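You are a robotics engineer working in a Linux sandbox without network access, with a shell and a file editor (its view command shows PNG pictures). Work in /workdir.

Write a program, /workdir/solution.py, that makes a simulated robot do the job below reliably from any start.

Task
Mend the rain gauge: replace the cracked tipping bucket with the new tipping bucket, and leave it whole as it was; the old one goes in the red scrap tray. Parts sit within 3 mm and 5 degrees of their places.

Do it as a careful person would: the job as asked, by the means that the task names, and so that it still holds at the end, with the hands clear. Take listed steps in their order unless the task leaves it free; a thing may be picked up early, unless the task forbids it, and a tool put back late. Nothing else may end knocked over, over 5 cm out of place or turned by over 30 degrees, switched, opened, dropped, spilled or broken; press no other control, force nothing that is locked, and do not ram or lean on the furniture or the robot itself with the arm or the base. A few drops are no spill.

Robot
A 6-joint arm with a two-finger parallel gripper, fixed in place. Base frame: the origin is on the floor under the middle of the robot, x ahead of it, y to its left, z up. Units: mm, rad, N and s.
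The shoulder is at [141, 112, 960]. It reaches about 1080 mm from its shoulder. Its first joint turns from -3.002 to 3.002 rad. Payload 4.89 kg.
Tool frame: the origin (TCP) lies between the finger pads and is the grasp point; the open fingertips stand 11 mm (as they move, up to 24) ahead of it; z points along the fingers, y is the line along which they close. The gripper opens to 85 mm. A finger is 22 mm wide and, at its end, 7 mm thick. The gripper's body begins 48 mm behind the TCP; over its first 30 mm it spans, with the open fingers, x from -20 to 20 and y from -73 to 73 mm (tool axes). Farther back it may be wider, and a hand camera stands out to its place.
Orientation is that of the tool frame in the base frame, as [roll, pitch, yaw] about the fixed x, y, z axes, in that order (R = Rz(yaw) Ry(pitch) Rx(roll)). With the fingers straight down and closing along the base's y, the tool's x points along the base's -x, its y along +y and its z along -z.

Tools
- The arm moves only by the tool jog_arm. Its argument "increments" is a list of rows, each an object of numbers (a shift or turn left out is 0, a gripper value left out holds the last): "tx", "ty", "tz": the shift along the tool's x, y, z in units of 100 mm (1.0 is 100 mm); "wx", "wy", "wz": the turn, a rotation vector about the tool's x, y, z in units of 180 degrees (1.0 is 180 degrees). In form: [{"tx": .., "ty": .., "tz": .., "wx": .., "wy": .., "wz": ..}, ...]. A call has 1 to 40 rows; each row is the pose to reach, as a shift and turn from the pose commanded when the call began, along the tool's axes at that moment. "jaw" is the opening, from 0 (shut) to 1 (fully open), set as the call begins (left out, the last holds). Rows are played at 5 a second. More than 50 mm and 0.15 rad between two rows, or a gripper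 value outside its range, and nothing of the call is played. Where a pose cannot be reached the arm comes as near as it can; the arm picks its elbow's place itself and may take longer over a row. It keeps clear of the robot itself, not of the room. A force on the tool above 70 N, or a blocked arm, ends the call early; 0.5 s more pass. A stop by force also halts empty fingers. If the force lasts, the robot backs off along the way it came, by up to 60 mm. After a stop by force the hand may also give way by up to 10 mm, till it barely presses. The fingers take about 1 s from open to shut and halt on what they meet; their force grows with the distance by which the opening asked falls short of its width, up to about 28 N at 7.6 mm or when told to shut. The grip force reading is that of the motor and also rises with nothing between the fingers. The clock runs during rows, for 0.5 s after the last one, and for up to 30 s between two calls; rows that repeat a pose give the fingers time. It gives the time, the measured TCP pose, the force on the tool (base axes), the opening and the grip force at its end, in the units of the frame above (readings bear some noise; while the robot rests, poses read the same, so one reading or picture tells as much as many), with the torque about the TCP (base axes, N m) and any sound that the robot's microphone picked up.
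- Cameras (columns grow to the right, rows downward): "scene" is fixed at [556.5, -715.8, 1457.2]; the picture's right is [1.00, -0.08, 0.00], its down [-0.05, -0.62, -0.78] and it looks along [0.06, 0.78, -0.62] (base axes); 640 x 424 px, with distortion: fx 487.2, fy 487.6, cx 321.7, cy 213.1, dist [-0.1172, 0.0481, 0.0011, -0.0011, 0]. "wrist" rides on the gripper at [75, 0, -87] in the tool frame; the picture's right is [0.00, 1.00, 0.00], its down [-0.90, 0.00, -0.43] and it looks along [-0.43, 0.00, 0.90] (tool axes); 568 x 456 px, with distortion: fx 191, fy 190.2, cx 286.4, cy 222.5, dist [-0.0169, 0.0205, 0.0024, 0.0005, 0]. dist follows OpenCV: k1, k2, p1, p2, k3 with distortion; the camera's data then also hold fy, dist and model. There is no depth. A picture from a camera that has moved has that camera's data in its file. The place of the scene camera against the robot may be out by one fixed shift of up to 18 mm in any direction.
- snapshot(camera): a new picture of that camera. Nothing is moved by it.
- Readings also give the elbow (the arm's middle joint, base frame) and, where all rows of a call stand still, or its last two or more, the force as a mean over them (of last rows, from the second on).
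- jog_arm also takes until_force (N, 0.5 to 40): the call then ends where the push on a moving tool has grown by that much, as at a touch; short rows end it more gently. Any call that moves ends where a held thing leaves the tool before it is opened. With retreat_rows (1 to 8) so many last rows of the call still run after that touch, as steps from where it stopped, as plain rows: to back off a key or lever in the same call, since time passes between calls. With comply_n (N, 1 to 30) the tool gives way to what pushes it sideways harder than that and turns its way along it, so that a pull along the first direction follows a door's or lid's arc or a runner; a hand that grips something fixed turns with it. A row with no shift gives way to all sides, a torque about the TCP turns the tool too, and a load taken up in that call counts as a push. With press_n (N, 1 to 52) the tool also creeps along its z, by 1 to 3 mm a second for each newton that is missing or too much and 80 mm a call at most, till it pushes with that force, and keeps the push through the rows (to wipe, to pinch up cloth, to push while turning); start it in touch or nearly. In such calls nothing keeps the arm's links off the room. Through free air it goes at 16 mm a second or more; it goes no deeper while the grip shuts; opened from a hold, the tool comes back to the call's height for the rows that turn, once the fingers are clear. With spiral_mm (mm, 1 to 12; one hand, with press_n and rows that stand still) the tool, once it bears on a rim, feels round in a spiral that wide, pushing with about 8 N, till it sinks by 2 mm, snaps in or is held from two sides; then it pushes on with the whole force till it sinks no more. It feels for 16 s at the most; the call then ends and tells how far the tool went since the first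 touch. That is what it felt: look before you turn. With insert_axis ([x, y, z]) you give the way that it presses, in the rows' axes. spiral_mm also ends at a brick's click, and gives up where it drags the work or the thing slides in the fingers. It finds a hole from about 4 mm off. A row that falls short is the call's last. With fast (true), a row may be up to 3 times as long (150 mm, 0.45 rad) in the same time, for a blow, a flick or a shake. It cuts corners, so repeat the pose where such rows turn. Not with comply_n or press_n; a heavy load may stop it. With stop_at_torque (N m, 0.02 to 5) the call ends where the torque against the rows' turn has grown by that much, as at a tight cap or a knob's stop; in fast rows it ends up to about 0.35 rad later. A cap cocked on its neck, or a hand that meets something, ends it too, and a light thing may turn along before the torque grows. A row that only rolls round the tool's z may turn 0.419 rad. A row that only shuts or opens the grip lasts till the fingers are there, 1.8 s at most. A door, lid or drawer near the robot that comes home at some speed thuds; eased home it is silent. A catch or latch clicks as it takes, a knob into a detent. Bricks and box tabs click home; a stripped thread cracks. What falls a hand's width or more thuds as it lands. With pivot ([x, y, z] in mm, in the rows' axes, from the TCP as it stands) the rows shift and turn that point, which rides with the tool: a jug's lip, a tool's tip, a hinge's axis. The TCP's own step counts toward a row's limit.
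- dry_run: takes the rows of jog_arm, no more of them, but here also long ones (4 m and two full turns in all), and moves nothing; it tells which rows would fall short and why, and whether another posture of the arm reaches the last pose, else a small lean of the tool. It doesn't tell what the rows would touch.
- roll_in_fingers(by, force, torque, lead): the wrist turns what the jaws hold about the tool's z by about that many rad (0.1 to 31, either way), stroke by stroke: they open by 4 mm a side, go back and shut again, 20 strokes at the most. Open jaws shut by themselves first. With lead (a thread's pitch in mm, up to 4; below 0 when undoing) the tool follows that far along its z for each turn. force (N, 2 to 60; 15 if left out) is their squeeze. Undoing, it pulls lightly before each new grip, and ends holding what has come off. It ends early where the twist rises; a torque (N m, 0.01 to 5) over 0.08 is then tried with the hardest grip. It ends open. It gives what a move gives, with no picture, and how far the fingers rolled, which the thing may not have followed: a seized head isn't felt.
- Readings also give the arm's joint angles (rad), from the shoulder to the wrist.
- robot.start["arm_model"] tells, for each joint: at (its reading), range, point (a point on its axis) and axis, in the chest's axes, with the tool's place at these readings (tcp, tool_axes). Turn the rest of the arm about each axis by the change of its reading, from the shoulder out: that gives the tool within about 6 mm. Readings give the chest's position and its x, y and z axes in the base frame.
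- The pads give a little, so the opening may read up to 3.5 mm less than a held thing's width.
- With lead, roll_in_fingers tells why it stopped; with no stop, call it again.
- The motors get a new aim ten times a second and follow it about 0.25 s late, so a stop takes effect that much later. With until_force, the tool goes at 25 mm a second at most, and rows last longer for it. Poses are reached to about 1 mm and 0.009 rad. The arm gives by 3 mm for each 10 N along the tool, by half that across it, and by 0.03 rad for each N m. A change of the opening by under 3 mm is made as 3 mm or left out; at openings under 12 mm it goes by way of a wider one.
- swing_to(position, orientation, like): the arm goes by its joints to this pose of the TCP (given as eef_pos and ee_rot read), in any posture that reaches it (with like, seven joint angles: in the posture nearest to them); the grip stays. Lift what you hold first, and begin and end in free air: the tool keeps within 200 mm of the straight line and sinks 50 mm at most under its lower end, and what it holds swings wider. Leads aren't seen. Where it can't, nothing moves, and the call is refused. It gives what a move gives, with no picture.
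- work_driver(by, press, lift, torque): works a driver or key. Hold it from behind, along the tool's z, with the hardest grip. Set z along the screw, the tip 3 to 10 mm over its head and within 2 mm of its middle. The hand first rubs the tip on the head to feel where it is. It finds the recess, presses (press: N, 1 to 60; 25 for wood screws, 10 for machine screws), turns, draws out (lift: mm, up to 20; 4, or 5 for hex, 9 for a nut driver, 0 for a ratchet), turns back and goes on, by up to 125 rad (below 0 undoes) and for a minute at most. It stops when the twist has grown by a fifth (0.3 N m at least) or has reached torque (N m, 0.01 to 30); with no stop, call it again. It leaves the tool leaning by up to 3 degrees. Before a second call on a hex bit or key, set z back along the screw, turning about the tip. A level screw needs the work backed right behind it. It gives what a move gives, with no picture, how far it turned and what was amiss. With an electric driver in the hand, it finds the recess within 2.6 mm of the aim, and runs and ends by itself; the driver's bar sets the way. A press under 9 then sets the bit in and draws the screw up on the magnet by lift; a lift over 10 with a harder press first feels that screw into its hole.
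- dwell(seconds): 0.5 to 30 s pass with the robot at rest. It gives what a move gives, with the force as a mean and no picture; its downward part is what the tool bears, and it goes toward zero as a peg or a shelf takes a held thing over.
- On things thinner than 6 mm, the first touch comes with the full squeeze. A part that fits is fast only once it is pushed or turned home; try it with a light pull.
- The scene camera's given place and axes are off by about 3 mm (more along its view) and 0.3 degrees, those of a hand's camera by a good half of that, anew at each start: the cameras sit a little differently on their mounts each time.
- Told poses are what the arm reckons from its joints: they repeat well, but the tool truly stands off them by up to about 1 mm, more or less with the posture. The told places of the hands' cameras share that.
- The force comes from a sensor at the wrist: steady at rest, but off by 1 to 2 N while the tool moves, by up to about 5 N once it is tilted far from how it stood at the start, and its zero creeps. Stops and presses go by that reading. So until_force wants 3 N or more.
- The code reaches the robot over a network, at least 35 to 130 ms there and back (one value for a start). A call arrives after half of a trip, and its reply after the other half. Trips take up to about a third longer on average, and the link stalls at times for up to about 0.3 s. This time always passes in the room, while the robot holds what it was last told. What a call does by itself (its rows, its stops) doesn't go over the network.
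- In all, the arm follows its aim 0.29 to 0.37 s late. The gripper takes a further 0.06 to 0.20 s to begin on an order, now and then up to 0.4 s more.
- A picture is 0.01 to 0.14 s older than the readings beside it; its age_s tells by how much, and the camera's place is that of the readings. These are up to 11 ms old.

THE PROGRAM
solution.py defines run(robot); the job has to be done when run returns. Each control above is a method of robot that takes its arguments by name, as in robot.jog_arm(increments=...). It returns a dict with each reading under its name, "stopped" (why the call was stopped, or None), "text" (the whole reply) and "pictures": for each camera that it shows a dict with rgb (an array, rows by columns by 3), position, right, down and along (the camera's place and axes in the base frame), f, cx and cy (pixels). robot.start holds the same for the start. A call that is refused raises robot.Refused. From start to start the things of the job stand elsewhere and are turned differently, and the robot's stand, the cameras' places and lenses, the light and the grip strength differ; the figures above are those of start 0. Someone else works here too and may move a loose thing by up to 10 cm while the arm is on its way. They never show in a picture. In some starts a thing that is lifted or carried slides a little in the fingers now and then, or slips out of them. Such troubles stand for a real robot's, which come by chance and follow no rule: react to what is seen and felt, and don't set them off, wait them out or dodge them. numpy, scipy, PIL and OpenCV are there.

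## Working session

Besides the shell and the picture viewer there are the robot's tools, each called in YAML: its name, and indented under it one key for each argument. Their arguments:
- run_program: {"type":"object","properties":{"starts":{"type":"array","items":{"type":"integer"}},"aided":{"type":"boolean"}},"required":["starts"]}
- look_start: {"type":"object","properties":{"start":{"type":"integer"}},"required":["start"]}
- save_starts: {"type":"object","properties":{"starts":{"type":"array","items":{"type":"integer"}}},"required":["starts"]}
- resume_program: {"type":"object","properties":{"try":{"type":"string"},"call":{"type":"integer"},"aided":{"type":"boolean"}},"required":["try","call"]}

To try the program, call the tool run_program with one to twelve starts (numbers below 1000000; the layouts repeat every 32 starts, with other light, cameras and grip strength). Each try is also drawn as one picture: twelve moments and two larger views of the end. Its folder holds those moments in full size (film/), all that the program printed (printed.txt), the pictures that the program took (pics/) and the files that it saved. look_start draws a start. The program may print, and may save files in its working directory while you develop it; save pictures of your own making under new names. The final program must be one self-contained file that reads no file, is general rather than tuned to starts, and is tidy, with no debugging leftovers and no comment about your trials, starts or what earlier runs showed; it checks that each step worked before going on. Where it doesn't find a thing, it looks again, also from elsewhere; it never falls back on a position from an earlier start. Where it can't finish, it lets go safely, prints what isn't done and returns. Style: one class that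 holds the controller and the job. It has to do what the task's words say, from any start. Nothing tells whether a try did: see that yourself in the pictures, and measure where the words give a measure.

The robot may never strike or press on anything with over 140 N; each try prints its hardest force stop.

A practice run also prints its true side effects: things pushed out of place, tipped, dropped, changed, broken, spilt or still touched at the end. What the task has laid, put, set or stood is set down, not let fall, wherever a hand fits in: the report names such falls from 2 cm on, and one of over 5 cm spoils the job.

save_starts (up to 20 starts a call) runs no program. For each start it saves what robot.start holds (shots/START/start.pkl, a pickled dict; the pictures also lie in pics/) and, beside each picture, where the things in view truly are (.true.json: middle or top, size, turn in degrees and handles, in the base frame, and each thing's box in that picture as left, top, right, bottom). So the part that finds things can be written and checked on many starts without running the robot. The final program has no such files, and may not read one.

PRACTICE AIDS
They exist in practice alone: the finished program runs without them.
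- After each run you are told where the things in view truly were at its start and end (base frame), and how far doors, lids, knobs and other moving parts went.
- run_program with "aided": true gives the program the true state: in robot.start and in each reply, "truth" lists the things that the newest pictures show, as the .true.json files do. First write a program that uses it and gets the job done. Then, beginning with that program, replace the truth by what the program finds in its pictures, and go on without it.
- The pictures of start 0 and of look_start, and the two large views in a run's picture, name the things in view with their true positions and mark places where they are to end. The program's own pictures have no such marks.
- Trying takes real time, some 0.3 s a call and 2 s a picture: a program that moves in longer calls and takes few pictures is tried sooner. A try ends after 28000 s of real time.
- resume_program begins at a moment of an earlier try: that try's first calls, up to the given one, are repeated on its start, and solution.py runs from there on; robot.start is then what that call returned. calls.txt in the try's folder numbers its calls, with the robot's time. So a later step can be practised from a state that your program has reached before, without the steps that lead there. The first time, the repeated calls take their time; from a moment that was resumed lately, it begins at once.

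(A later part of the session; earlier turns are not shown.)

```bash
cd /workdir && sed -n 330,620p dev/job.py; cat dev/build.sh dev/drop.py dev/probe.py
```

```text
        self.places[BASE] = self.at_height(cover, BOARD_Z)
        for name in (COVER, CLIP, OLD):
            self.places[name] = self.seat(name)

    def seat(self, name):
        return raised(self.places[BASE], THINGS[name].home)

    def seated(self, name):
        """Whether a part was last seen in its seat."""
        return alike(self.places[name], self.seat(name), 4, 0.1)

    def sits(self, name):
        """Whether a picture from above shows a part in its seat."""
        thing, hub = THINGS[name], frame((0, 0, THINGS[name].hub))
        self.travel(self.seat(name) @ DOWN)
        fit = fit_shape([self.look(name)], [solid - hub[:3, 3] for solid in thing.shape], thing.colour,
                        self.seat(name) @ hub, (1, 1, 3, 0.02, 0.1, 0.03))
        return fit.support > thing.proof and alike(fit.pose, self.seat(name) @ hub, 3, 0.3)

    def sight_base(self):
        """Check from beside the gauge, where the load hides nothing, that it stands as it did."""
        base = self.places[BASE]
        stations = [base @ frame((0, side, 0)) for side in (-110, 110)]
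        for station in sorted(stations, key=lambda station: apart(station, self.aim)[0]):
            self.travel(station @ DOWN)
            if self.note(BASE):
                if alike(self.places[BASE], base, 1.2, 0.02):
                    self.places[BASE] = base
                return

    def check_hold(self):
        """Measure how the held part sits in the fingers, where it may have slid or swung."""
        view, thing = self.look(self.held), THINGS[self.held]
        pinch = frame(apply(self.hold, (0, 0, 0.68 * thing.size[2]))) @ DOWN
        shape = [apply(inv(pinch) @ self.hold, solid) for solid in thing.shape]
        best = None
        for slide, swing in product((0, -4, -8, -12, -17, -23, 4), (0, 0.15, -0.15)):
            guess = view.tool @ pinch @ frame((0, 0, slide), (0, swing, 0))
            fit = fit_shape([view], shape, thing.colour, guess, (1, 0.4, 3, 0.002, 0.05, 0.004))
            if best is None or fit.support > max(best.support + 0.1, 0.8):
                best = fit
            if best.support > 0.85:
                break
        if best.support > 0.7:
            self.hold = inv(view.tool) @ best.pose @ inv(pinch) @ self.hold

    # ------------------------------------------------------------ handling

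    def grip(self, name, width):
        """Shut the fingers on a part of this width and draw it up."""
        opening = self.reading['width']
        self.set_jaws(0)
        if abs(self.reading['width'] - width) > 3.5:
            self.set_jaws(opening)
            raise RuntimeError(f'the fingers missed the {name}')
        self.held, self.hold, self.span = name, inv(self.tool) @ self.places[name], self.reading['width']
        self.move(raised(self.aim, 14), 20)

    def pick(self, name):
        """Take a part from wherever it is."""
        self.part = name
        thing, pose = THINGS[name], self.find(name)
        if abs(pose - self.seat(name))[2, 3] < 0.1 and not self.seated(name):
            # The whole gauge has been moved.
            self.enter(BASE, self.at_height(pose, BOARD_Z))
        self.set_jaws(thing.size[1] + 20)
        if self.descend(self.reachable(raised(pose, thing.grip) @ DOWN)) > 2.5:
            raise RuntimeError(f'the way to the {name} is blocked')
        if not self.note(name) or not alike(self.places[name], pose, 4, 0.1):
            raise RuntimeError(f'the {name} is no longer where it was')
        self.grip(name, thing.size[1])
        # The fingers have centred the part between them and squared it.
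        self.hold = frame(self.hold[:3, 3] * (1, 0, 1), turn_of(self.hold @ DOWN) * (0, 1, 0)) @ DOWN

    def let_go(self, z):
        """Leave the held part on a floor of this height and draw the hand up."""
        self.forget_load(z)
        self.set_jaws(self.span + 10)
        self.move(raised(self.aim, 30), 60)
        self.rise(self.safe_height(self.aim))
        self.move(self.reachable(level(self.aim[:2, 3], self.aim[2, 3], yaw_of(self.aim)) @ DOWN))
        self.set_jaws(85)

    def put_down(self, place, floor=BOARD_Z):
        """Set the held part down by touch, turned like this pose, on a floor of this height."""
        self.travel(place @ inv(self.hold))
        self.check_hold()
        goal = self.reachable(self.at_height(place, floor) @ inv(self.hold))
        goal = raised(goal, floor - apply(goal @ self.hold, bulk(self.held))[:, 2].min())
        if self.descend(raised(goal, 16)) > 2 or self.descend(raised(goal, -12), 10) > 26:
            self.blocked.append(place[:2, 3])
            self.rise(self.aim[2, 3] + 25)
            raise RuntimeError(f'something is in the way of the {self.held}')
        self.let_go(floor)

    def free_place(self, name, turning=False):
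        """A clear place near the hand, with room for a part and the fingers or for turning it."""
        thing = THINGS[name]
        size = (240, 90) if turning else (max(thing.size[0], 30), thing.size[1] + 20)
        room = box(np.linspace(-0.5, 0.5, 11) * size[0], np.linspace(-0.5, 0.5, 5) * size[1], [0])
        centres = apply(self.board, box(np.arange(-360, 361, 15), np.arange(-135, 136, 15), [0]))
        outward = centres[:, :2] - self.axis
        toll = norm(centres[:, :2] - self.aim[:2, 3], axis=1)
        toll += 1e4 * (abs(norm(outward, axis=1) - 640) > (200 if turning else 220))
        for xy in self.blocked:
            toll += 1e3 * (norm(centres[:, :2] - xy, axis=1) < 80)
        choices = []
        for turn in np.radians(np.arange(-90, 90, 15)):
            yaw = yaw_of(self.aim) + turn
            points = centres[:, None] + apply(frame(turn=(0, 0, yaw)), room)
            gap = np.min([self.gaps(points[..., :2], other).min(1) for other in self.places if other != name], 0)
            margin = (BOARD_SIZE / 2 - abs(apply(inv(self.board), points)[..., :2])).min((1, 2))
            cost = toll + 30 * abs(turn) + 2e4 / (np.minimum(gap, 75) + 10)
            cost += 1e4 * (margin < (-20 if turning else 30))
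            if turning:
                # A hand that tilts along the arm would bring the forearm down on the bench.
                cost += 1e4 * (abs(outward @ (np.cos(yaw), np.sin(yaw))) > 0.45 * norm(outward, axis=1))
            choices.append((cost.min(), level(centres[cost.argmin()], BOARD_Z, yaw)))
        return self.facing(min(choices, key=lambda choice: choice[0])[1])

    def stand_up(self, name):
        """Fetch a fallen part to a clear place and set it upright there, by quarter turns."""
        thing, place = THINGS[name], None
        for _ in range(8):
            if self.stands(name):
                return
            # The fingers close along a level axis of the part, about which another axis is turned up.
            pose = self.places[name]
            across, up = (1, 2) if abs(pose[2, 1]) < 0.75 else (2, 0) if name == COVER else (0, 2)
            hub, (x, y, z), width = apply(pose, (0, 0, thing.hub)), pose[:3, across], thing.size[across]
            axes = self.facing(level(hub, hub[2], np.arctan2(-x, y)) @ frame(turn=(np.arcsin(z), 0, 0)))
            lean = np.arctan2(pose[:3, up] @ axes[:3, 0], pose[:3, up] @ axes[:3, 2])
            if place is not None and alike(self.at_height(axes, BOARD_Z), place, 40, 0.35) and abs(lean) > 0.8:
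                # The hand tilts away from the camera's side to grip, and towards it to set down.
                axes, lean = axes @ HALF_TURN if lean > 0 else axes, -abs(lean)
                tilt, turn, place = -np.pi / 4, min(-lean, np.pi / 2), level(hub, BOARD_Z, yaw_of(axes))
            else:
                tilt, turn, place = 0, np.pi / 2 * np.round(lean / (np.pi / 2)) - lean, None
            grasp = self.reachable(axes @ frame(turn=(0, tilt, 0)) @ DOWN)
            corners, fingers = apply(pose, bulk(name)), apply(grasp, np.concatenate(hand_solids(width)))
            back = max(thing.grip - thing.hub if across == 1 else 8, ((hub - corners) @ grasp[:3, 2]).max() - 36,
                       (fingers[:, 2].min() - corners[:, 2].min() - 2) / grasp[2, 2])
            grasp = grasp @ frame((0, 0, -back))
            self.travel(grasp)
            self.set_jaws(width + 16)
            if self.descend(grasp) > 1.5:
                self.move(raised(self.aim, 2), 20)
            self.grip(name, width)
            place = self.free_place(name, turning=True) if place is None else place
            self.put_down(place @ frame(turn=(0, turn, 0)) @ inv(axes) @ pose)
            self.search(name)
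        raise RuntimeError(f'the {name} cannot be stood up')

    def align(self, pose):
        """Bring the held part to a pose more closely than a single move does."""
        goal = self.reachable(pose @ inv(self.hold))
        for _ in range(5):
            self.jog([raised(goal, 5) @ frame(turn=(0.02, 0.02, 0)), goal, goal], until_force=6)
            miss = (pose - self.tool @ self.hold)[:3, 3] * (1, 1, 0)
            if norm(miss) < 0.4:
                break
            if norm(miss) > 1:
                goal = frame(miss) @ goal
            else:
                # The first joint is too coarse for so small a step, so the wrist makes it.
                x, y, _ = miss @ goal[:3, :3] / (WRIST + self.hold[2, 3])
                goal = goal @ frame((0, 0, -WRIST), (-y, x, 0)) @ frame((0, 0, WRIST))

    def press_home(self, home_z, rest):
        """Push the held part down in small steps until it snaps in; tells whether it did."""
        while 'snap' not in self.reading['text']:
            push = self.reading['contact_force'] - rest
            gap = self.tool[2, 3] - home_z
            if push[2] > (50 if gap < 3 else 12) or gap < -10:
                return False
            self.jog([frame((*push[:2] * 0.08, -2)) @ self.aim] * 3)
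        return True

    def install(self):
        """Put the held part into its seat in the gauge."""
        name, thing = self.held, THINGS[self.held]
        self.sight_base()
        self.travel(self.seat(name) @ inv(self.hold))
        for offset in ((0, 0), (0, 0), (0, 1), (0, -1), (1.5, 0), (-1.5, 0)):
            self.check_hold()
            hover = raised(self.seat(name) @ frame((*offset, 0)), thing.hover)
            if self.descend(self.reachable(hover @ inv(self.hold))) > 2:
                self.move(raised(self.aim, 10), 40)
                continue
            self.check_hold()
            self.align(hover)
            rest = np.array(self.reading['contact_force'])
            home_z = (self.seat(name) @ inv(self.hold))[2, 3]
            gap = self.descend(self.at_height(self.aim, home_z), 10)
            done = gap < 3.5 if name == NEW else self.press_home(home_z, rest)
            self.jog([frame(self.tool[:3, 3] - self.aim[:3, 3]) @ self.aim] * 2)
            if done:
                break
            self.move(self.at_height(self.aim, home_z + thing.hover + 5), 20)
        else:
            raise RuntimeError(f'the {name} does not go into its seat')
        self.let_go(self.seat(name)[2, 3])
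        if not self.sits(name):
            raise RuntimeError(f'the {name} does not sit in its place')

    def recover(self):
        """Get the hand empty and clear, and the part it was working on standing."""
        if self.held:
            hanging = DOWN @ self.hold
            self.put_down(self.free_place(self.held) @ (hanging if hanging[2, 2] < 0.9 else np.eye(4)))
        self.set_jaws(max(self.reading['width'], self.span + 10))
        self.rise(CRUISE_Z)
        if self.part:
            self.search(self.part)
            if self.part != OLD or not self.scrapped():
                self.stand_up(self.part)

    # ------------------------------------------------------------ the job

    def take_off(self, name):
        self.pick(name)
        self.put_down(self.free_place(name))
        self.find(name)

    def scrapped(self):
        """Whether the cracked bucket was last seen lying inside the tray."""
        corners = apply(inv(self.places[TRAY]) @ self.places[OLD], bulk(OLD))
        return (abs(corners.mean(0)[:2]) < np.array(THINGS[TRAY].size[:2]) / 2 - 8).all() and corners[:, 2].min() < 10

    def scrap_old(self):
        if not self.scrapped():
            self.pick(OLD)
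            self.put_down(self.find(TRAY), BOARD_Z + 4)
            if not self.note(OLD):
                self.search(OLD)
        self.find(TRAY)
        if not self.scrapped():
            raise RuntimeError(f'the {OLD} is not in the tray')

    def put_in(self, *names):
        for name in names:
            # A clip that fell on the gauge may have knocked the bucket out again.
            if name == NEW and self.seated(NEW) and self.sits(NEW):
                continue
            if name == NEW and self.seated(CLIP):
                self.take_off(CLIP)
            self.pick(name)
            self.install()

    def attempt(self, step, *arguments):
        """Do a step, again after any trouble; tells whether it was done."""
        for retry in range(7):
            try:
                if retry:
                    self.recover()
                step(*arguments)
                return True
            except Exception as trouble:
                print(f'Trouble: {trouble}.')
        return False

    def give_up(self):
        """Set down whatever the hand holds, right where it is, and draw the hand up."""
        if self.held:
            self.descend(self.at_height(self.aim, BOARD_Z))
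            self.let_go(BOARD_Z)
        self.rise(CRUISE_Z)

    def run(self):
        steps = [('find the gauge and the kit', self.survey),
                 (f'take off the {COVER}', self.take_off, COVER),
                 (f'take off the {CLIP}', self.take_off, CLIP),
                 (f'put the {OLD} in the tray', self.scrap_old),
                 (f'put in the {NEW} and the {CLIP}', self.put_in, NEW, CLIP),
                 (f'put back the {COVER}', self.put_in, COVER)]
        while steps and self.attempt(*steps[0][1:]):
            steps.pop(0)
        self.part = None
        if steps:
            if not self.attempt(self.recover):
                self.attempt(self.give_up)
            print('Not done: ' + '; '.join(step[0] for step in steps) + '.')
        else:
            self.attempt(self.rise, CRUISE_Z + 60)
            print('The rain gauge is mended.')


def run(robot):
    GaugeMender(robot).run()
cd /workdir; cat dev/vision.py dev/job.py $([ "$1" = final ] || echo dev/probe.py) $2 > solution.py; python3 -m py_compile solution.py && wc -l solution.py


# ---- recovery test: let one part fall on purpose
import zlib
_plan={}
def _setup(robot):
    rng=np.random.default_rng(zlib.crc32(robot.start['pictures']['wrist']['rgb'].tobytes())+SALT)
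    _plan.update(rng=rng,which=CASES[rng.integers(len(CASES))],picks=0,done=False)
_pick=GaugeMender.pick
def pick(s,name):
    _pick(s,name); _plan['picks']+=1
    if _plan['done'] or _plan['picks']!=_plan['which']: return
    _plan['done']=True; rng=_plan['rng']
    goal=(s.free_place(name) if _plan['picks']<3 else s.places[TRAY] if name==OLD else s.seat(name))@inv(s.hold)
    near=rng.random()<NEAR
    f=rng.uniform(0,1); d=norm(goal[:2,3]-s.aim[:2,3]); way=np.r_[(goal[:2,3]-s.aim[:2,3])/d,0]
    if near: f=rng.uniform(0,min(1,55/d)); f=f if _plan['picks']<4 and not (name==OLD and rng.random()<.5) else 1-f
    z=s.safe_height(goal); s.rise(z)
    A=s.aim; yaw=yaw_of(A)+f*wrap(yaw_of(goal)-yaw_of(A))
    P=level(A[:2,3]+f*(goal[:2,3]-A[:2,3]),z,yaw)@DOWN
    tilt=rng.uniform(-1,1)*TILT[name]
    s.move(s.reachable(P@frame(turn=(0,tilt,0))),90)
    say('DROP',_plan['picks'],name,f'f={f:.2f} tilt={tilt:.2f}',brief(s.tool),'rel base',(inv(s.places[BASE])@s.tool)[:3,3])
    builtins.print('DROP',_plan['picks'],name,(inv(s.places[BASE])@s.tool)[:3,3].round())
    s.forget_load(BOARD_Z)
    s.jog([frame(way*k)@s.aim for k in (0,4,12,14,14)],jaw=(s.span+(18 if name in (OLD,NEW) else 12))/85)
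    raise RuntimeError('test drop')
GaugeMender.pick=pick
def run(robot):
    _setup(robot); GaugeMender(Spy(robot)).run()


# ---- practice probe
import json, builtins, functools
_f=open('trace.txt','w'); _log=[]; _truth={}; _depth=[0]; _calls=[0]
np.set_printoptions(precision=2,suppress=True,linewidth=250)
def say(*a): _f.write('  '*_depth[0]+' '.join(map(str,a))+'\n'); _f.flush()
def print(*a): say('PRINT',*a); builtins.print(*a)
TN={BASE:'rain gauge base',COVER:'funnel cover',CLIP:'pivot clip',OLD:'cracked tipping bucket',NEW:'new tipping bucket',TRAY:'red scrap tray'}
def brief(x):
    if isinstance(x,np.ndarray) and x.shape==(4,4):
        return f"<{x[0,3]:.1f},{x[1,3]:.1f},{x[2,3]:.1f} y{np.degrees(yaw_of(x)):.1f} t{np.degrees(np.arccos(np.clip(abs(x[2,2]),0,1))):.1f}{'v' if x[2,2]<0 else ''}>"
    if isinstance(x,SimpleNamespace): return 'view' if hasattr(x,'rgb') else ''
    return f'{x:.1f}' if isinstance(x,float) else str(x)
def tr(n):
    t=_truth.get(TN[n]); return f"TRUE {t['centre']} z{t['foot_top_z']} y{t['yaw']} t{t['tilt']}" if t else ''
def wrapm(name,after=None,enter=True):
    if not hasattr(GaugeMender,name): return
    fn=getattr(GaugeMender,name)
    @functools.wraps(fn)
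    def w(self,*a,**k):
        if enter: say(name,*map(brief,a))
        _depth[0]+=enter
        try: r=fn(self,*a,**k)
        finally: _depth[0]-=enter
        if after: after(self,r,*a,**k)
        return r
    setattr(GaugeMender,name,w)
for n in 'survey search find pick let_go put_down install sight_base recover take_off scrap_old put_in align examine sits grip give_up'.split(): wrapm(n)
wrapm('calibrate',lambda s,r,*a: say('MOUNT',s.mount[:3,3],turn_of(s.mount)*1e3,brief(s.places[COVER]),tr(COVER),'board',brief(s.board)))
wrapm('spot',lambda s,r,v,n: say('SPOT',n,brief(r),tr(n)),False)
def _hold(s,r):
    p=s.tool@s.hold; say('HOLD',s.held,s.hold[:3,3],np.degrees(turn_of(s.hold@DOWN)),brief(p),tr(s.held))
wrapm('check_hold',_hold,False)
wrapm('press_home',lambda s,r,z,rest: say('PRESSED',s.held,r,f'gap {s.tool[2,3]-z:.1f}',s.reading['contact_force']-rest))
wrapm('descend',lambda s,r,*a,**k: say(f'GAP {r:.1f}',*(['foot',(inv(s.seat(s.held))@s.tool@s.hold)[:3,3]] if s.held else [])),False)
wrapm('examine',lambda s,r,n,p: say('EXAMINED',n,r,brief(s.places.get(n)),tr(n)),False)
wrapm('sits',lambda s,r,n: say('SITS',n,r,brief(s.seat(n)@frame((0,0,THINGS[n].hub))),tr(n)),False)
_fit=fit_shape
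def fit_shape(*a,**k):
    r=_fit(*a,**k); say(f'  fit {r.support:.2f}',brief(r.pose)); return r
_jog=GaugeMender.jog
def jog(s,poses,**k):
    try: return _jog(s,poses,**k)
    finally:
        o=s.reading; extra=[l for l in o['text'].split('chest axes')[1].split('\n')[1:] if 'force on the tool changed' not in l and 'mean' not in l]
        say(f"#{_calls[0]} t={o['time_s']} {brief(s.tool)} e={s.tool[:3,3]-poses[-1][:3,3]} F={o['contact_force']} w={o['width']} g={o['grasp_force']}",'STOP' if o['stopped'] else '',extra or '')
GaugeMender.jog=jog
class Spy:
    def __init__(s,r): s.r=r; s.start=r.start; s.Refused=r.Refused; s.last=r.start
    def jog_arm(s,**k): _calls[0]+=1; s.last=s.r.jog_arm(**k); return s.last
    def snapshot(s,**k):
        _calls[0]+=1; o=s.r.snapshot(**k)
        for t in o.get('truth') or []: _truth[t['name']]=t
        _log.append(dict(tag=str(_calls[0]),cam=k['camera'],pos=s.last['eef_pos'],rot=s.last['ee_rot'],width=s.last['width'],truth=o.get('truth'))); json.dump(_log,open('log.json','w'))
        say(f'#{_calls[0]} pic {len(_log)-1}'); return o
    def __getattr__(s,n): return getattr(s.r,n)
def run(robot):
    GaugeMender(Spy(robot)).run()
```

```bash
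cd /workdir && ls runs | tail -30; for s in 46 47 51; do echo "=== $s"; grep -v -E '  fit|pic' runs/020_start$s/trace.txt | awk '/DROP/{f=1} f' | cut -c1-220 | head -60; done
```

```text
017_start39
017_start40
017_start41
017_start42
017_start43
018_start0
019_start44
019_start45
019_start46
019_start47
019_start48
019_start49
019_start50
019_start51
019_start52
019_start53
019_start54
019_start55
020_start44
020_start45
020_start46
020_start47
020_start48
020_start49
020_start50
020_start51
020_start52
020_start53
020_start54
020_start55
=== 46
  DROP 4 new bucket f=0.96 tilt=0.10 <482.0,742.8,835.6 y-76.4 t5.7v> rel base [ 2.42 -8.82 97.6 ]
  #83 t=169.2 <494.2,750.3,835.7 y-76.4 t5.7v> e=[-0.09  0.   -0.04] F=[0.0, -0.2, 0.3] w=41.5 g=0.0  
PRINT Trouble: test drop.
recover
  #84 t=170.4 <494.1,750.3,835.7 y-76.4 t5.7v> e=[-0.19  0.   -0.04] F=[0.0, -0.2, 0.1] w=41.5 g=0.1  
  #85 t=171.8 <494.0,750.4,870.0 y-76.4 t5.7v> e=[-0.29  0.1   0.  ] F=[0.9, 0.6, -0.4] w=42.0 g=0.0  
  search new bucket
    #86 t=173.5 <481.4,738.0,949.5 y-76.4 t0.1v> e=[-0.53  0.12 -0.5 ] F=[0.2, -0.1, -0.4] w=41.5 g=0.0  
    #87 t=175.5 <481.7,738.0,950.0 y-76.4 t0.1v> e=[-0.07  0.08  0.15] F=[0.2, -0.1, -0.2] w=85.2 g=0.1  
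    examine new bucket [491.44 742.59 750.7 ]
      #89 t=182.8 <491.7,742.8,869.9 y110.1 t0.1v> e=[ 0.26  0.21 -0.1 ] F=[0.3, 0.1, 0.4] w=85.2 g=0.1  
      #91 t=188.0 <491.5,743.0,870.4 y-135.2 t0.2v> e=[0.06 0.41 0.4 ] F=[0.4, 0.1, 0.3] w=85.2 g=0.1  
      #93 t=193.2 <491.4,743.2,870.3 y-20.6 t0.1v> e=[-0.04  0.61  0.3 ] F=[-0.1, -0.1, 0.5] w=85.2 g=0.0  
    EXAMINED new bucket True <488.7,731.1,770.4 y-71.8 t36.4> TRUE [496.0, 732.0, 779.0] z[756.0, 802.0] y-73.0 t37
  #95 t=203.4 <505.3,732.7,870.3 y-66.2 t24.0v> e=[-0.3   0.14  0.3 ] F=[-1.3, -0.3, 0.6] w=85.2 g=0.0  
  #96 t=205.4 <505.3,732.7,870.2 y-66.2 t24.0v> e=[-0.3   0.14  0.2 ] F=[-1.6, -0.1, 0.5] w=40.0 g=0.0  
  #97 t=209.0 <504.4,730.3,817.4 y-66.9 t25.6v> e=[-1.2  -2.26 15.98] F=[-1.4, 1.3, 1.7] w=40.0 g=0.1  
PRINT Trouble: a pose is out of reach.
recover
  #98 t=210.3 <504.3,730.5,817.5 y-66.9 t25.6v> e=[-0.1  0.2  0.1] F=[-1.3, 1.5, 1.6] w=40.0 g=0.1  
  #99 t=211.9 <504.8,730.2,869.9 y-66.3 t24.1v> e=[ 0.4 -0.1 -0.1] F=[-1.1, 0.4, 0.3] w=40.0 g=0.1  
  search new bucket
    #100 t=213.9 <488.7,731.7,950.0 y-71.9 t0.3v> e=[0.   0.59 0.  ] F=[0.1, -0.5, -0.3] w=40.0 g=0.0  
    #101 t=215.7 <488.8,731.6,950.0 y-71.9 t0.3v> e=[0.1  0.31 0.  ] F=[0.0, -0.6, -0.4] w=85.2 g=0.0  
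    examine new bucket [490.06 742.85 750.7 ]
      #103 t=222.4 <489.5,742.5,869.8 y133.0 t0.1v> e=[-0.56 -0.35 -0.2 ] F=[0.0, -0.3, 0.3] w=85.2 g=0.1  
      #105 t=227.6 <489.9,743.0,870.3 y-112.4 t0.2v> e=[-0.16  0.15  0.3 ] F=[0.4, 0.1, 0.0] w=85.2 g=0.1  
      #107 t=232.8 <490.0,743.1,870.4 y2.0 t0.2v> e=[-0.06  0.25  0.4 ] F=[0.2, 0.1, -0.1] w=85.2 g=0.2  
    EXAMINED new bucket True <488.6,731.2,770.6 y-71.7 t35.3> TRUE [496.0, 732.0, 779.0] z[756.0, 802.0] y-73.0 t37
  #109 t=243.5 <505.1,732.6,870.6 y-66.8 t23.6v> e=[-0.12 -0.18  0.6 ] F=[-1.4, -0.1, 0.2] w=85.2 g=0.1  
  #110 t=245.5 <505.1,732.6,870.5 y-66.7 t23.5v> e=[-0.12 -0.18  0.5 ] F=[-1.0, 0.0, 0.5] w=40.5 g=0.1  
  #111 t=249.2 <504.2,731.7,818.0 y-67.4 t25.3v> e=[-1.02 -1.08 16.2 ] F=[-1.2, 0.9, 1.2] w=40.5 g=0.2  
PRINT Trouble: a pose is out of reach.
recover
  #112 t=250.4 <504.2,731.7,818.0 y-67.4 t25.3v> e=[0. 0. 0.] F=[-1.0, 1.1, 1.0] w=40.5 g=0.0  
  #113 t=252.0 <503.7,731.6,869.8 y-67.1 t24.2v> e=[-0.5 -0.1 -0.2] F=[-1.4, 0.3, 0.7] w=40.5 g=0.1  
  search new bucket
    #114 t=254.0 <488.5,731.4,950.3 y-71.7 t0.3v> e=[-0.08  0.24  0.3 ] F=[0.0, -0.1, 0.3] w=40.5 g=0.1  
    #115 t=256.0 <488.5,731.4,950.2 y-71.7 t0.3v> e=[-0.06  0.17  0.11] F=[-0.2, -0.1, 0.2] w=84.8 g=0.1  
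    examine new bucket [490.2  742.72 750.7 ]
      #117 t=264.1 <489.9,742.1,870.3 y86.2 t0.2v> e=[-0.3  -0.62  0.3 ] F=[0.1, 0.0, 0.4] w=84.8 g=0.0  
      #119 t=269.4 <489.9,742.9,869.6 y-159.0 t0.1v> e=[-0.3   0.18 -0.4 ] F=[0.1, -0.2, -0.1] w=84.8 g=0.1  
      #121 t=274.6 <490.0,743.0,869.5 y-44.5 t0.1v> e=[-0.2   0.28 -0.5 ] F=[0.3, 0.1, 0.3] w=84.8 g=0.1  
    EXAMINED new bucket True <488.7,731.1,770.1 y-72.0 t36.0> TRUE [496.0, 732.0, 779.0] z[756.0, 802.0] y-73.0 t37
  #123 t=284.3 <505.4,732.5,870.1 y-66.6 t24.2v> e=[-0.08  0.03  0.1 ] F=[-1.6, 0.4, 0.9] w=84.8 g=0.2  
  #124 t=286.3 <505.2,732.5,869.9 y-66.6 t24.2v> e=[-0.28  0.03 -0.1 ] F=[-1.5, 0.3, 0.9] w=40.0 g=0.0  
  #125 t=290.2 <504.1,730.6,813.5 y-67.5 t25.6v> e=[-1.38 -1.87 12.26] F=[-1.1, 1.0, 0.9] w=40.0 g=0.1  
PRINT Trouble: a pose is out of reach.
recover
  #126 t=291.5 <503.9,730.7,813.5 y-67.5 t25.6v> e=[-0.2  0.1  0. ] F=[-1.4, 0.9, 0.8] w=40.0 g=0.0  
  #127 t=293.1 <504.1,730.5,869.7 y-67.0 t24.1v> e=[ 0.  -0.1 -0.3] F=[-1.3, 0.0, 0.7] w=40.0 g=0.1  
  search new bucket
    #128 t=295.1 <488.4,731.1,950.3 y-72.1 t0.3v> e=[-0.29 -0.04  0.3 ] F=[0.2, -0.4, 0.1] w=40.0 g=0.1  
    #129 t=297.1 <488.5,731.0,950.3 y-72.1 t0.3v> e=[-0.1  -0.13  0.21] F=[0.1, -0.3, 0.2] w=85.2 g=0.0  
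    examine new bucket [490.4  743.01 750.7 ]
      #131 t=303.9 <490.4,742.6,869.6 y130.7 t0.2v> e=[ 0.   -0.41 -0.4 ] F=[0.1, -0.3, 0.5] w=85.2 g=0.1  
      #133 t=309.1 <490.3,743.1,870.3 y-114.9 t0.3v> e=[-0.1   0.09  0.3 ] F=[0.0, -0.3, 0.0] w=85.2 g=0.0  
      #135 t=314.3 <490.3,743.3,869.9 y-0.3 t0.3v> e=[-0.1   0.29 -0.1 ] F=[0.0, -0.2, 0.7] w=85.2 g=0.0  
    EXAMINED new bucket True <488.8,731.1,770.6 y-71.7 t35.5> TRUE [496.0, 732.0, 779.0] z[756.0, 802.0] y-73.0 t37
  #137 t=325.6 <505.5,732.0,870.5 y-66.5 t23.7v> e=[ 0.04 -0.7   0.5 ] F=[-1.0, 0.2, 0.7] w=85.2 g=0.1  
=== 47
  DROP 2 pivot clip f=0.17 tilt=0.36 <707.9,-546.5,844.0 y46.2 t20.4v> rel base [-17.85  48.79 106.  ]
  #39 t=90.3 <695.8,-540.7,843.4 y46.2 t20.4v> e=[ 0.51 -0.11 -0.19] F=[0.2, -0.4, -1.5] w=57.9 g=0.1  
PRINT Trouble: test drop.
recover
  #40 t=91.5 <695.9,-540.7,843.3 y46.2 t20.4v> e=[ 0.61 -0.11 -0.29] F=[0.0, -0.4, -1.4] w=57.9 g=0.0  
  #41 t=92.8 <695.6,-540.7,870.0 y46.2 t20.4v> e=[ 0.31 -0.11  0.  ] F=[-0.8, -0.6, -1.7] w=57.9 g=0.0  
  search pivot clip
    #42 t=94.5 <710.6,-543.7,950.6 y46.2 t0.1v> e=[-0.2  -0.13  0.6 ] F=[0.2, 0.3, 0.2] w=57.9 g=0.0  
    #43 t=96.0 <710.6,-543.7,950.5 y46.2 t0.1v> e=[-0.14 -0.09  0.32] F=[0.1, 0.6, 0.0] w=85.2 g=0.1  
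    examine pivot clip [ 668.78 -480.75  762.83]
      #45 t=97.9 <668.2,-480.9,873.1 y23.1 t0.0v> e=[-0.58 -0.15  0.27] F=[0.3, -0.1, -0.4] w=85.2 g=0.0  
      #47 t=102.9 <668.4,-480.8,873.0 y137.9 t0.2v> e=[-0.38 -0.05  0.17] F=[0.2, 1.0, 0.1] w=85.2 g=0.0  
      #49 t=107.8 <668.7,-480.5,872.3 y-107.6 t0.1v> e=[-0.08  0.25 -0.53] F=[0.1, 0.3, -0.5] w=85.2 g=0.1  
    EXAMINED pivot clip True <692.5,-474.5,746.0 y-172.8 t90.0> TRUE [672.0, -477.0, 746.0] z[738.0, 754.0] y-171.0 t90
  #51 t=119.9 <672.6,-477.3,869.4 y-172.8 t0.1v> e=[-0.07 -0.27 -0.6 ] F=[0.3, 0.0, -0.4] w=85.2 g=0.1  
  #52 t=121.4 <672.6,-477.3,869.4 y-172.8 t0.1v> e=[-0.07 -0.27 -0.6 ] F=[0.1, -0.2, -0.2] w=62.1 g=0.1  
  #53 t=124.4 <672.6,-477.4,836.3 y-172.8 t0.1v> e=[-0.07 -0.37 74.21] F=[-0.4, 0.3, 0.0] w=62.1 g=0.6 STOP 
  GAP 74.2
  #54 t=125.6 <672.6,-477.5,838.1 y-172.8 t0.1v> e=[-0.07 -0.47 -0.2 ] F=[-0.1, -0.2, -0.1] w=62.1 g=0.0  
  grip pivot clip 46
    #55 t=127.5 <672.8,-477.2,838.8 y-172.8 t0.1v> e=[ 0.13 -0.17  0.5 ] F=[1.1, 0.4, 2.4] w=0.0 g=29.1  
    #56 t=129.6 <672.9,-477.2,837.7 y-172.9 t0.3v> e=[ 0.23 -0.17 -0.6 ] F=[-0.3, -0.5, -0.1] w=61.5 g=0.2  
PRINT Trouble: the fingers missed the pivot clip.
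recover
  #57 t=130.7 <672.9,-477.2,837.7 y-172.9 t0.3v> e=[ 0.23 -0.17 -0.6 ] F=[-0.2, -0.2, -0.2] w=61.5 g=0.2  
  #58 t=132.1 <672.8,-476.9,869.6 y-172.9 t0.3v> e=[ 0.13  0.13 -0.4 ] F=[0.2, 0.8, -0.6] w=61.5 g=0.1  
  search pivot clip
    #59 t=133.6 <692.1,-473.9,949.8 y-172.9 t0.3v> e=[-0.41  0.64 -0.2 ] F=[0.0, 0.2, 0.5] w=61.5 g=0.1  
    #60 t=135.1 <692.1,-474.0,949.7 y-172.9 t0.3v> e=[-0.29  0.35 -0.24] F=[0.0, 0.1, 0.5] w=85.2 g=0.0  
    examine pivot clip [ 663.4  -481.93  762.83]
      #62 t=141.8 <663.8,-482.2,872.9 y25.0 t0.3v> e=[ 0.4  -0.27  0.07] F=[0.2, -0.1, 0.2] w=85.2 g=0.0  
      #64 t=146.7 <663.6,-482.1,872.6 y139.5 t0.2v> e=[ 0.2  -0.17 -0.23] F=[0.5, 0.0, -0.1] w=85.2 g=0.0  
      #66 t=151.7 <663.6,-482.1,872.6 y-105.8 t0.0v> e=[ 0.2  -0.17 -0.23] F=[0.9, -0.3, 0.2] w=85.2 g=0.0  
    EXAMINED pivot clip True <693.2,-478.9,746.0 y-172.9 t90.0> TRUE [673.0, -481.0, 746.0] z[738.0, 754.0] y-158.0 t90
  #68 t=163.9 <673.7,-481.4,870.1 y-172.8 t0.1v> e=[ 0.33 -0.02  0.1 ] F=[-0.3, 0.1, 0.1] w=85.2 g=0.1  
  #69 t=165.6 <673.8,-481.4,870.1 y-172.8 t0.1v> e=[ 0.43 -0.02  0.1 ] F=[-0.2, 0.2, 0.0] w=62.4 g=0.0  
  #70 t=168.5 <673.4,-481.7,836.1 y-172.8 t0.1v> e=[ 0.03 -0.32 74.01] F=[0.5, -0.8, 1.5] w=62.4 g=0.0 STOP 
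  GAP 74.0
  #71 t=169.7 <673.4,-481.5,838.1 y-172.8 t0.1v> e=[ 0.03 -0.12  0.04] F=[0.2, -0.8, -0.4] w=62.4 g=0.0  
  grip pivot clip 46
    #72 t=171.6 <673.8,-481.6,838.0 y-172.8 t0.0v> e=[ 0.43 -0.22 -0.06] F=[0.3, -0.6, 0.2] w=0.0 g=28.8  
    #73 t=173.5 <673.8,-481.6,838.0 y-172.8 t0.0v> e=[ 0.43 -0.22 -0.06] F=[0.4, -0.1, 0.2] w=62.4 g=0.1  
PRINT Trouble: the fingers missed the pivot clip.
recover
  #74 t=174.7 <673.8,-481.6,838.0 y-172.8 t0.0v> e=[ 0.43 -0.22 -0.06] F=[0.4, -0.2, 0.3] w=62.4 g=0.0  
  #75 t=176.0 <673.7,-480.9,869.8 y-172.8 t0.0v> e=[ 0.33  0.48 -0.2 ] F=[0.6, -0.2, -0.5] w=62.4 g=0.0  
  search pivot clip
    #76 t=177.5 <692.9,-478.5,950.3 y-172.8 t0.0v> e=[-0.31  0.41  0.3 ] F=[0.0, -0.2, 0.0] w=62.4 g=0.1  
    #77 t=179.0 <692.8,-478.5,950.3 y-172.8 t0.0v> e=[-0.32  0.29  0.21] F=[0.2, -0.1, 0.0] w=85.2 g=0.2  
    examine pivot clip [ 663.27 -481.38  762.83]
      #79 t=185.7 <663.4,-481.9,872.5 y24.2 t0.1v> e=[ 0.13 -0.52 -0.33] F=[0.2, 0.2, -0.3] w=85.2 g=0.0  
      #81 t=190.7 <663.5,-481.6,872.7 y138.7 t0.1v> e=[ 0.23 -0.22 -0.13] F=[0.2, 0.0, 0.1] w=85.2 g=0.1  
      #83 t=195.6 <663.6,-481.4,872.6 y-106.4 t0.2v> e=[ 0.33 -0.02 -0.23] F=[0.0, -0.1, 0.4] w=85.2 g=0.0  
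    EXAMINED pivot clip True <693.2,-478.8,746.0 y-173.0 t90.0> TRUE [673.0, -481.0, 746.0] z[738.0, 754.0] y-158.0 t90
  #85 t=206.0 <673.6,-481.3,869.9 y-173.1 t0.2v> e=[ 0.22 -0.03 -0.1 ] F=[-0.4, 0.1, 0.0] w=85.2 g=0.0  
  #86 t=207.5 <673.6,-481.3,869.9 y-173.1 t0.2v> e=[ 0.22 -0.03 -0.1 ] F=[-0.5, 0.2, 0.1] w=62.4 g=0.2  
  #87 t=210.5 <673.7,-481.3,836.2 y-173.1 t0.0v> e=[ 0.32 -0.03 74.11] F=[0.1, -0.3, 0.8] w=62.4 g=0.4 STOP 
  GAP 74.1
  #88 t=211.7 <673.5,-481.2,838.2 y-173.1 t0.2v> e=[ 0.12  0.07 -0.1 ] F=[0.3, 0.5, -0.7] w=62.4 g=0.0  
  grip pivot clip 46
=== 51
  DROP 4 new bucket f=0.80 tilt=-0.07 <469.5,763.8,831.6 y-147.2 t4.3v> rel base [26.65 22.63 93.6 ]
  #89 t=176.7 <469.2,778.5,831.4 y-147.2 t4.3v> e=[-0.59  0.3  -0.2 ] F=[-1.0, 0.2, 0.1] w=42.1 g=0.1  
PRINT Trouble: test drop.
recover
  #90 t=177.9 <469.3,778.5,831.6 y-147.2 t4.3v> e=[-0.49  0.3  -0.  ] F=[-1.1, 0.2, 0.1] w=42.1 g=0.1  
  #91 t=179.2 <469.6,778.8,870.2 y-147.2 t4.3v> e=[-0.19  0.6   0.2 ] F=[-1.0, 0.4, -0.3] w=42.1 g=0.2  
  search new bucket
    #92 t=180.8 <462.9,748.7,950.0 y-147.2 t0.1v> e=[0.46 0.   0.  ] F=[-0.4, 0.4, -0.1] w=42.1 g=0.1  
    #93 t=182.9 <462.8,748.7,950.2 y-147.2 t0.1v> e=[0.23 0.   0.2 ] F=[-0.3, 0.8, -0.1] w=85.0 g=0.1  
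    examine new bucket [485.87 718.78 750.7 ]
      #95 t=188.5 <486.2,719.0,870.3 y83.5 t0.1v> e=[0.33 0.22 0.3 ] F=[-0.9, 0.1, 0.6] w=85.0 g=0.0  
      #97 t=193.6 <486.0,718.9,870.2 y-161.8 t0.0v> e=[0.13 0.12 0.2 ] F=[-0.6, 0.6, 0.4] w=85.0 g=0.1  
      #99 t=198.6 <485.9,718.7,870.0 y-47.3 t0.1v> e=[ 0.03 -0.08  0.  ] F=[-0.7, -0.4, 0.4] w=85.0 g=0.1  
    EXAMINED new bucket True <487.3,713.7,760.0 y-134.9 t30.8v> TRUE [492.0, 718.0, 750.0] z[722.0, 778.0] y-135.0 t149
  #101 t=209.1 <489.9,716.5,870.1 y-134.7 t0.4v> e=[-0.36  0.02  0.1 ] F=[-1.8, 1.3, 0.0] w=85.0 g=0.1  
  #102 t=210.8 <489.9,716.5,870.1 y-134.7 t0.4v> e=[-0.36  0.02  0.1 ] F=[-1.7, 1.3, 0.0] w=40.2 g=0.0  
  #103 t=216.4 <490.2,716.8,780.5 y-134.7 t0.4v> e=[-0.06  0.32 -0.12] F=[-1.3, 0.2, 0.2] w=40.2 g=0.0  
  GAP -0.1
  grip new bucket 24
    #104 t=218.1 <490.0,716.9,782.2 y-134.7 t0.4v> e=[-0.24  0.32  1.61] F=[-1.6, -0.1, 4.5] w=30.4 g=32.5  
    #105 t=220.1 <490.1,716.9,782.3 y-134.7 t0.4v> e=[-0.14  0.32  1.71] F=[-0.4, 0.3, 0.3] w=40.6 g=0.1  
PRINT Trouble: the fingers missed the new bucket.
recover
  #106 t=221.3 <490.1,716.9,782.3 y-134.7 t0.4v> e=[-0.14  0.32  1.71] F=[-0.6, 0.1, 0.5] w=40.6 g=0.1  
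  #107 t=223.0 <490.3,716.9,870.0 y-134.7 t0.4v> e=[0.06 0.32 0.  ] F=[-0.4, -0.2, 0.7] w=40.6 g=0.0  
  search new bucket
    #108 t=224.6 <486.8,714.1,950.2 y-134.7 t0.2v> e=[-0.45  0.41  0.2 ] F=[-1.1, 0.6, -1.3] w=40.6 g=0.0  
    #109 t=226.3 <486.8,714.1,950.1 y-134.7 t0.2v> e=[-0.32  0.28  0.04] F=[-1.1, 0.7, -1.3] w=85.0 g=0.0  
    examine new bucket [489.42 715.25 750.7 ]
      #111 t=230.5 <488.8,714.8,869.6 y137.1 t0.2v> e=[-0.62 -0.45 -0.4 ] F=[-0.8, -0.7, 0.7] w=85.0 g=0.0  
      #113 t=235.6 <489.2,715.1,869.9 y-108.5 t0.1v> e=[-0.22 -0.15 -0.1 ] F=[-1.1, 0.2, 1.0] w=85.0 g=0.1  
      #115 t=240.6 <489.3,715.0,869.8 y6.0 t0.1v> e=[-0.12 -0.25 -0.2 ] F=[0.0, -0.1, 0.6] w=85.0 g=0.0  
    EXAMINED new bucket True <487.5,712.7,759.9 y-133.9 t30.8v> TRUE [492.0, 717.0, 750.0] z[722.0, 778.0] y-134.0 t149
  #117 t=253.0 <490.1,715.6,869.7 y-133.9 t0.3v> e=[-0.32  0.02 -0.3 ] F=[-0.5, 0.0, 0.5] w=85.0 g=0.0  
  #118 t=255.2 <490.1,715.6,869.8 y-133.8 t0.3v> e=[-0.32  0.02 -0.2 ] F=[-0.5, 0.4, 0.5] w=40.2 g=0.2  
  #119 t=260.7 <490.7,715.6,780.3 y-133.8 t0.3v> e=[ 0.28  0.02 -0.23] F=[-0.5, 0.9, 0.3] w=40.2 g=0.0  
  GAP -0.2
  grip new bucket 24
    #120 t=262.3 <490.7,715.6,780.6 y-133.8 t0.3v> e=[0.2  0.02 0.14] F=[-1.7, -0.8, 3.6] w=35.9 g=31.3  
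    #121 t=263.6 <490.7,715.6,780.6 y-133.8 t0.3v> e=[0.2  0.02 0.14] F=[-0.8, 0.6, 0.4] w=40.2 g=0.0  
PRINT Trouble: the fingers missed the new bucket.
recover
  #122 t=264.8 <490.7,715.6,780.6 y-133.8 t0.3v> e=[0.2  0.02 0.14] F=[-1.1, 0.9, 0.3] w=40.2 g=0.0  
  #123 t=266.7 <490.5,715.5,870.1 y-133.8 t0.3v> e=[-0.   -0.08  0.1 ] F=[-0.8, 0.3, 0.6] w=40.6 g=0.0  
  search new bucket
    #124 t=268.3 <487.4,712.1,949.5 y-133.9 t0.1v> e=[-0.13 -0.59 -0.5 ] F=[-0.4, 0.1, -0.9] w=40.2 g=0.1  
    #125 t=270.2 <487.4,712.2,949.7 y-133.9 t0.1v> e=[-0.09 -0.31 -0.15] F=[-0.2, 0.0, -0.7] w=84.6 g=0.1  
    examine new bucket [488.92 715.42 750.7 ]
      #127 t=274.2 <489.2,715.4,870.1 y144.8 t0.1v> e=[ 0.28 -0.02  0.1 ] F=[-0.9, -0.2, 0.5] w=85.0 g=0.0  
      #129 t=279.2 <489.2,715.2,870.1 y-100.7 t0.1v> e=[ 0.28 -0.22  0.1 ] F=[-1.0, 0.7, 0.2] w=85.0 g=0.0  
      #131 t=284.3 <489.3,715.1,870.0 y13.9 t0.1v> e=[ 0.38 -0.32  0.  ] F=[0.0, 0.3, 0.5] w=85.0 g=0.1  
    EXAMINED new bucket True <487.3,712.8,760.0 y-133.9 t30.9v> TRUE [492.0, 717.0, 750.0] z[722.0, 778.0] y-134.0 t149
  #133 t=296.6 <489.8,715.6,870.2 y-133.7 t0.1v> e=[-0.36 -0.1   0.2 ] F=[-0.5, 0.4, 1.0] w=85.0 g=0.0  
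  #134 t=298.3 <489.8,715.6,870.2 y-133.7 t0.1v> e=[-0.36 -0.1   0.2 ] F=[-0.5, 0.2, 0.8] w=40.6 g=0.1  
  #135 t=303.9 <490.3,715.8,780.8 y-133.7 t0.1v> e=[0.14 0.1  0.17] F=[-0.1, 0.9, 0.0] w=40.2 g=0.0  
  GAP 0.2
  grip new bucket 24
    #136 t=305.4 <490.4,715.9,782.9 y-133.7 t0.2v> e=[0.2  0.17 2.22] F=[-0.5, 0.4, 4.6] w=24.6 g=32.0  
    #137 t=307.4 <490.3,715.7,794.3 y-133.7 t0.1v> e=[ 0.1  -0.03 -0.38] F=[-0.7, 0.7, 0.3] w=24.6 g=32.2  
  put_down <461.2,586.8,746.0 y166.1 t0.0v>
```

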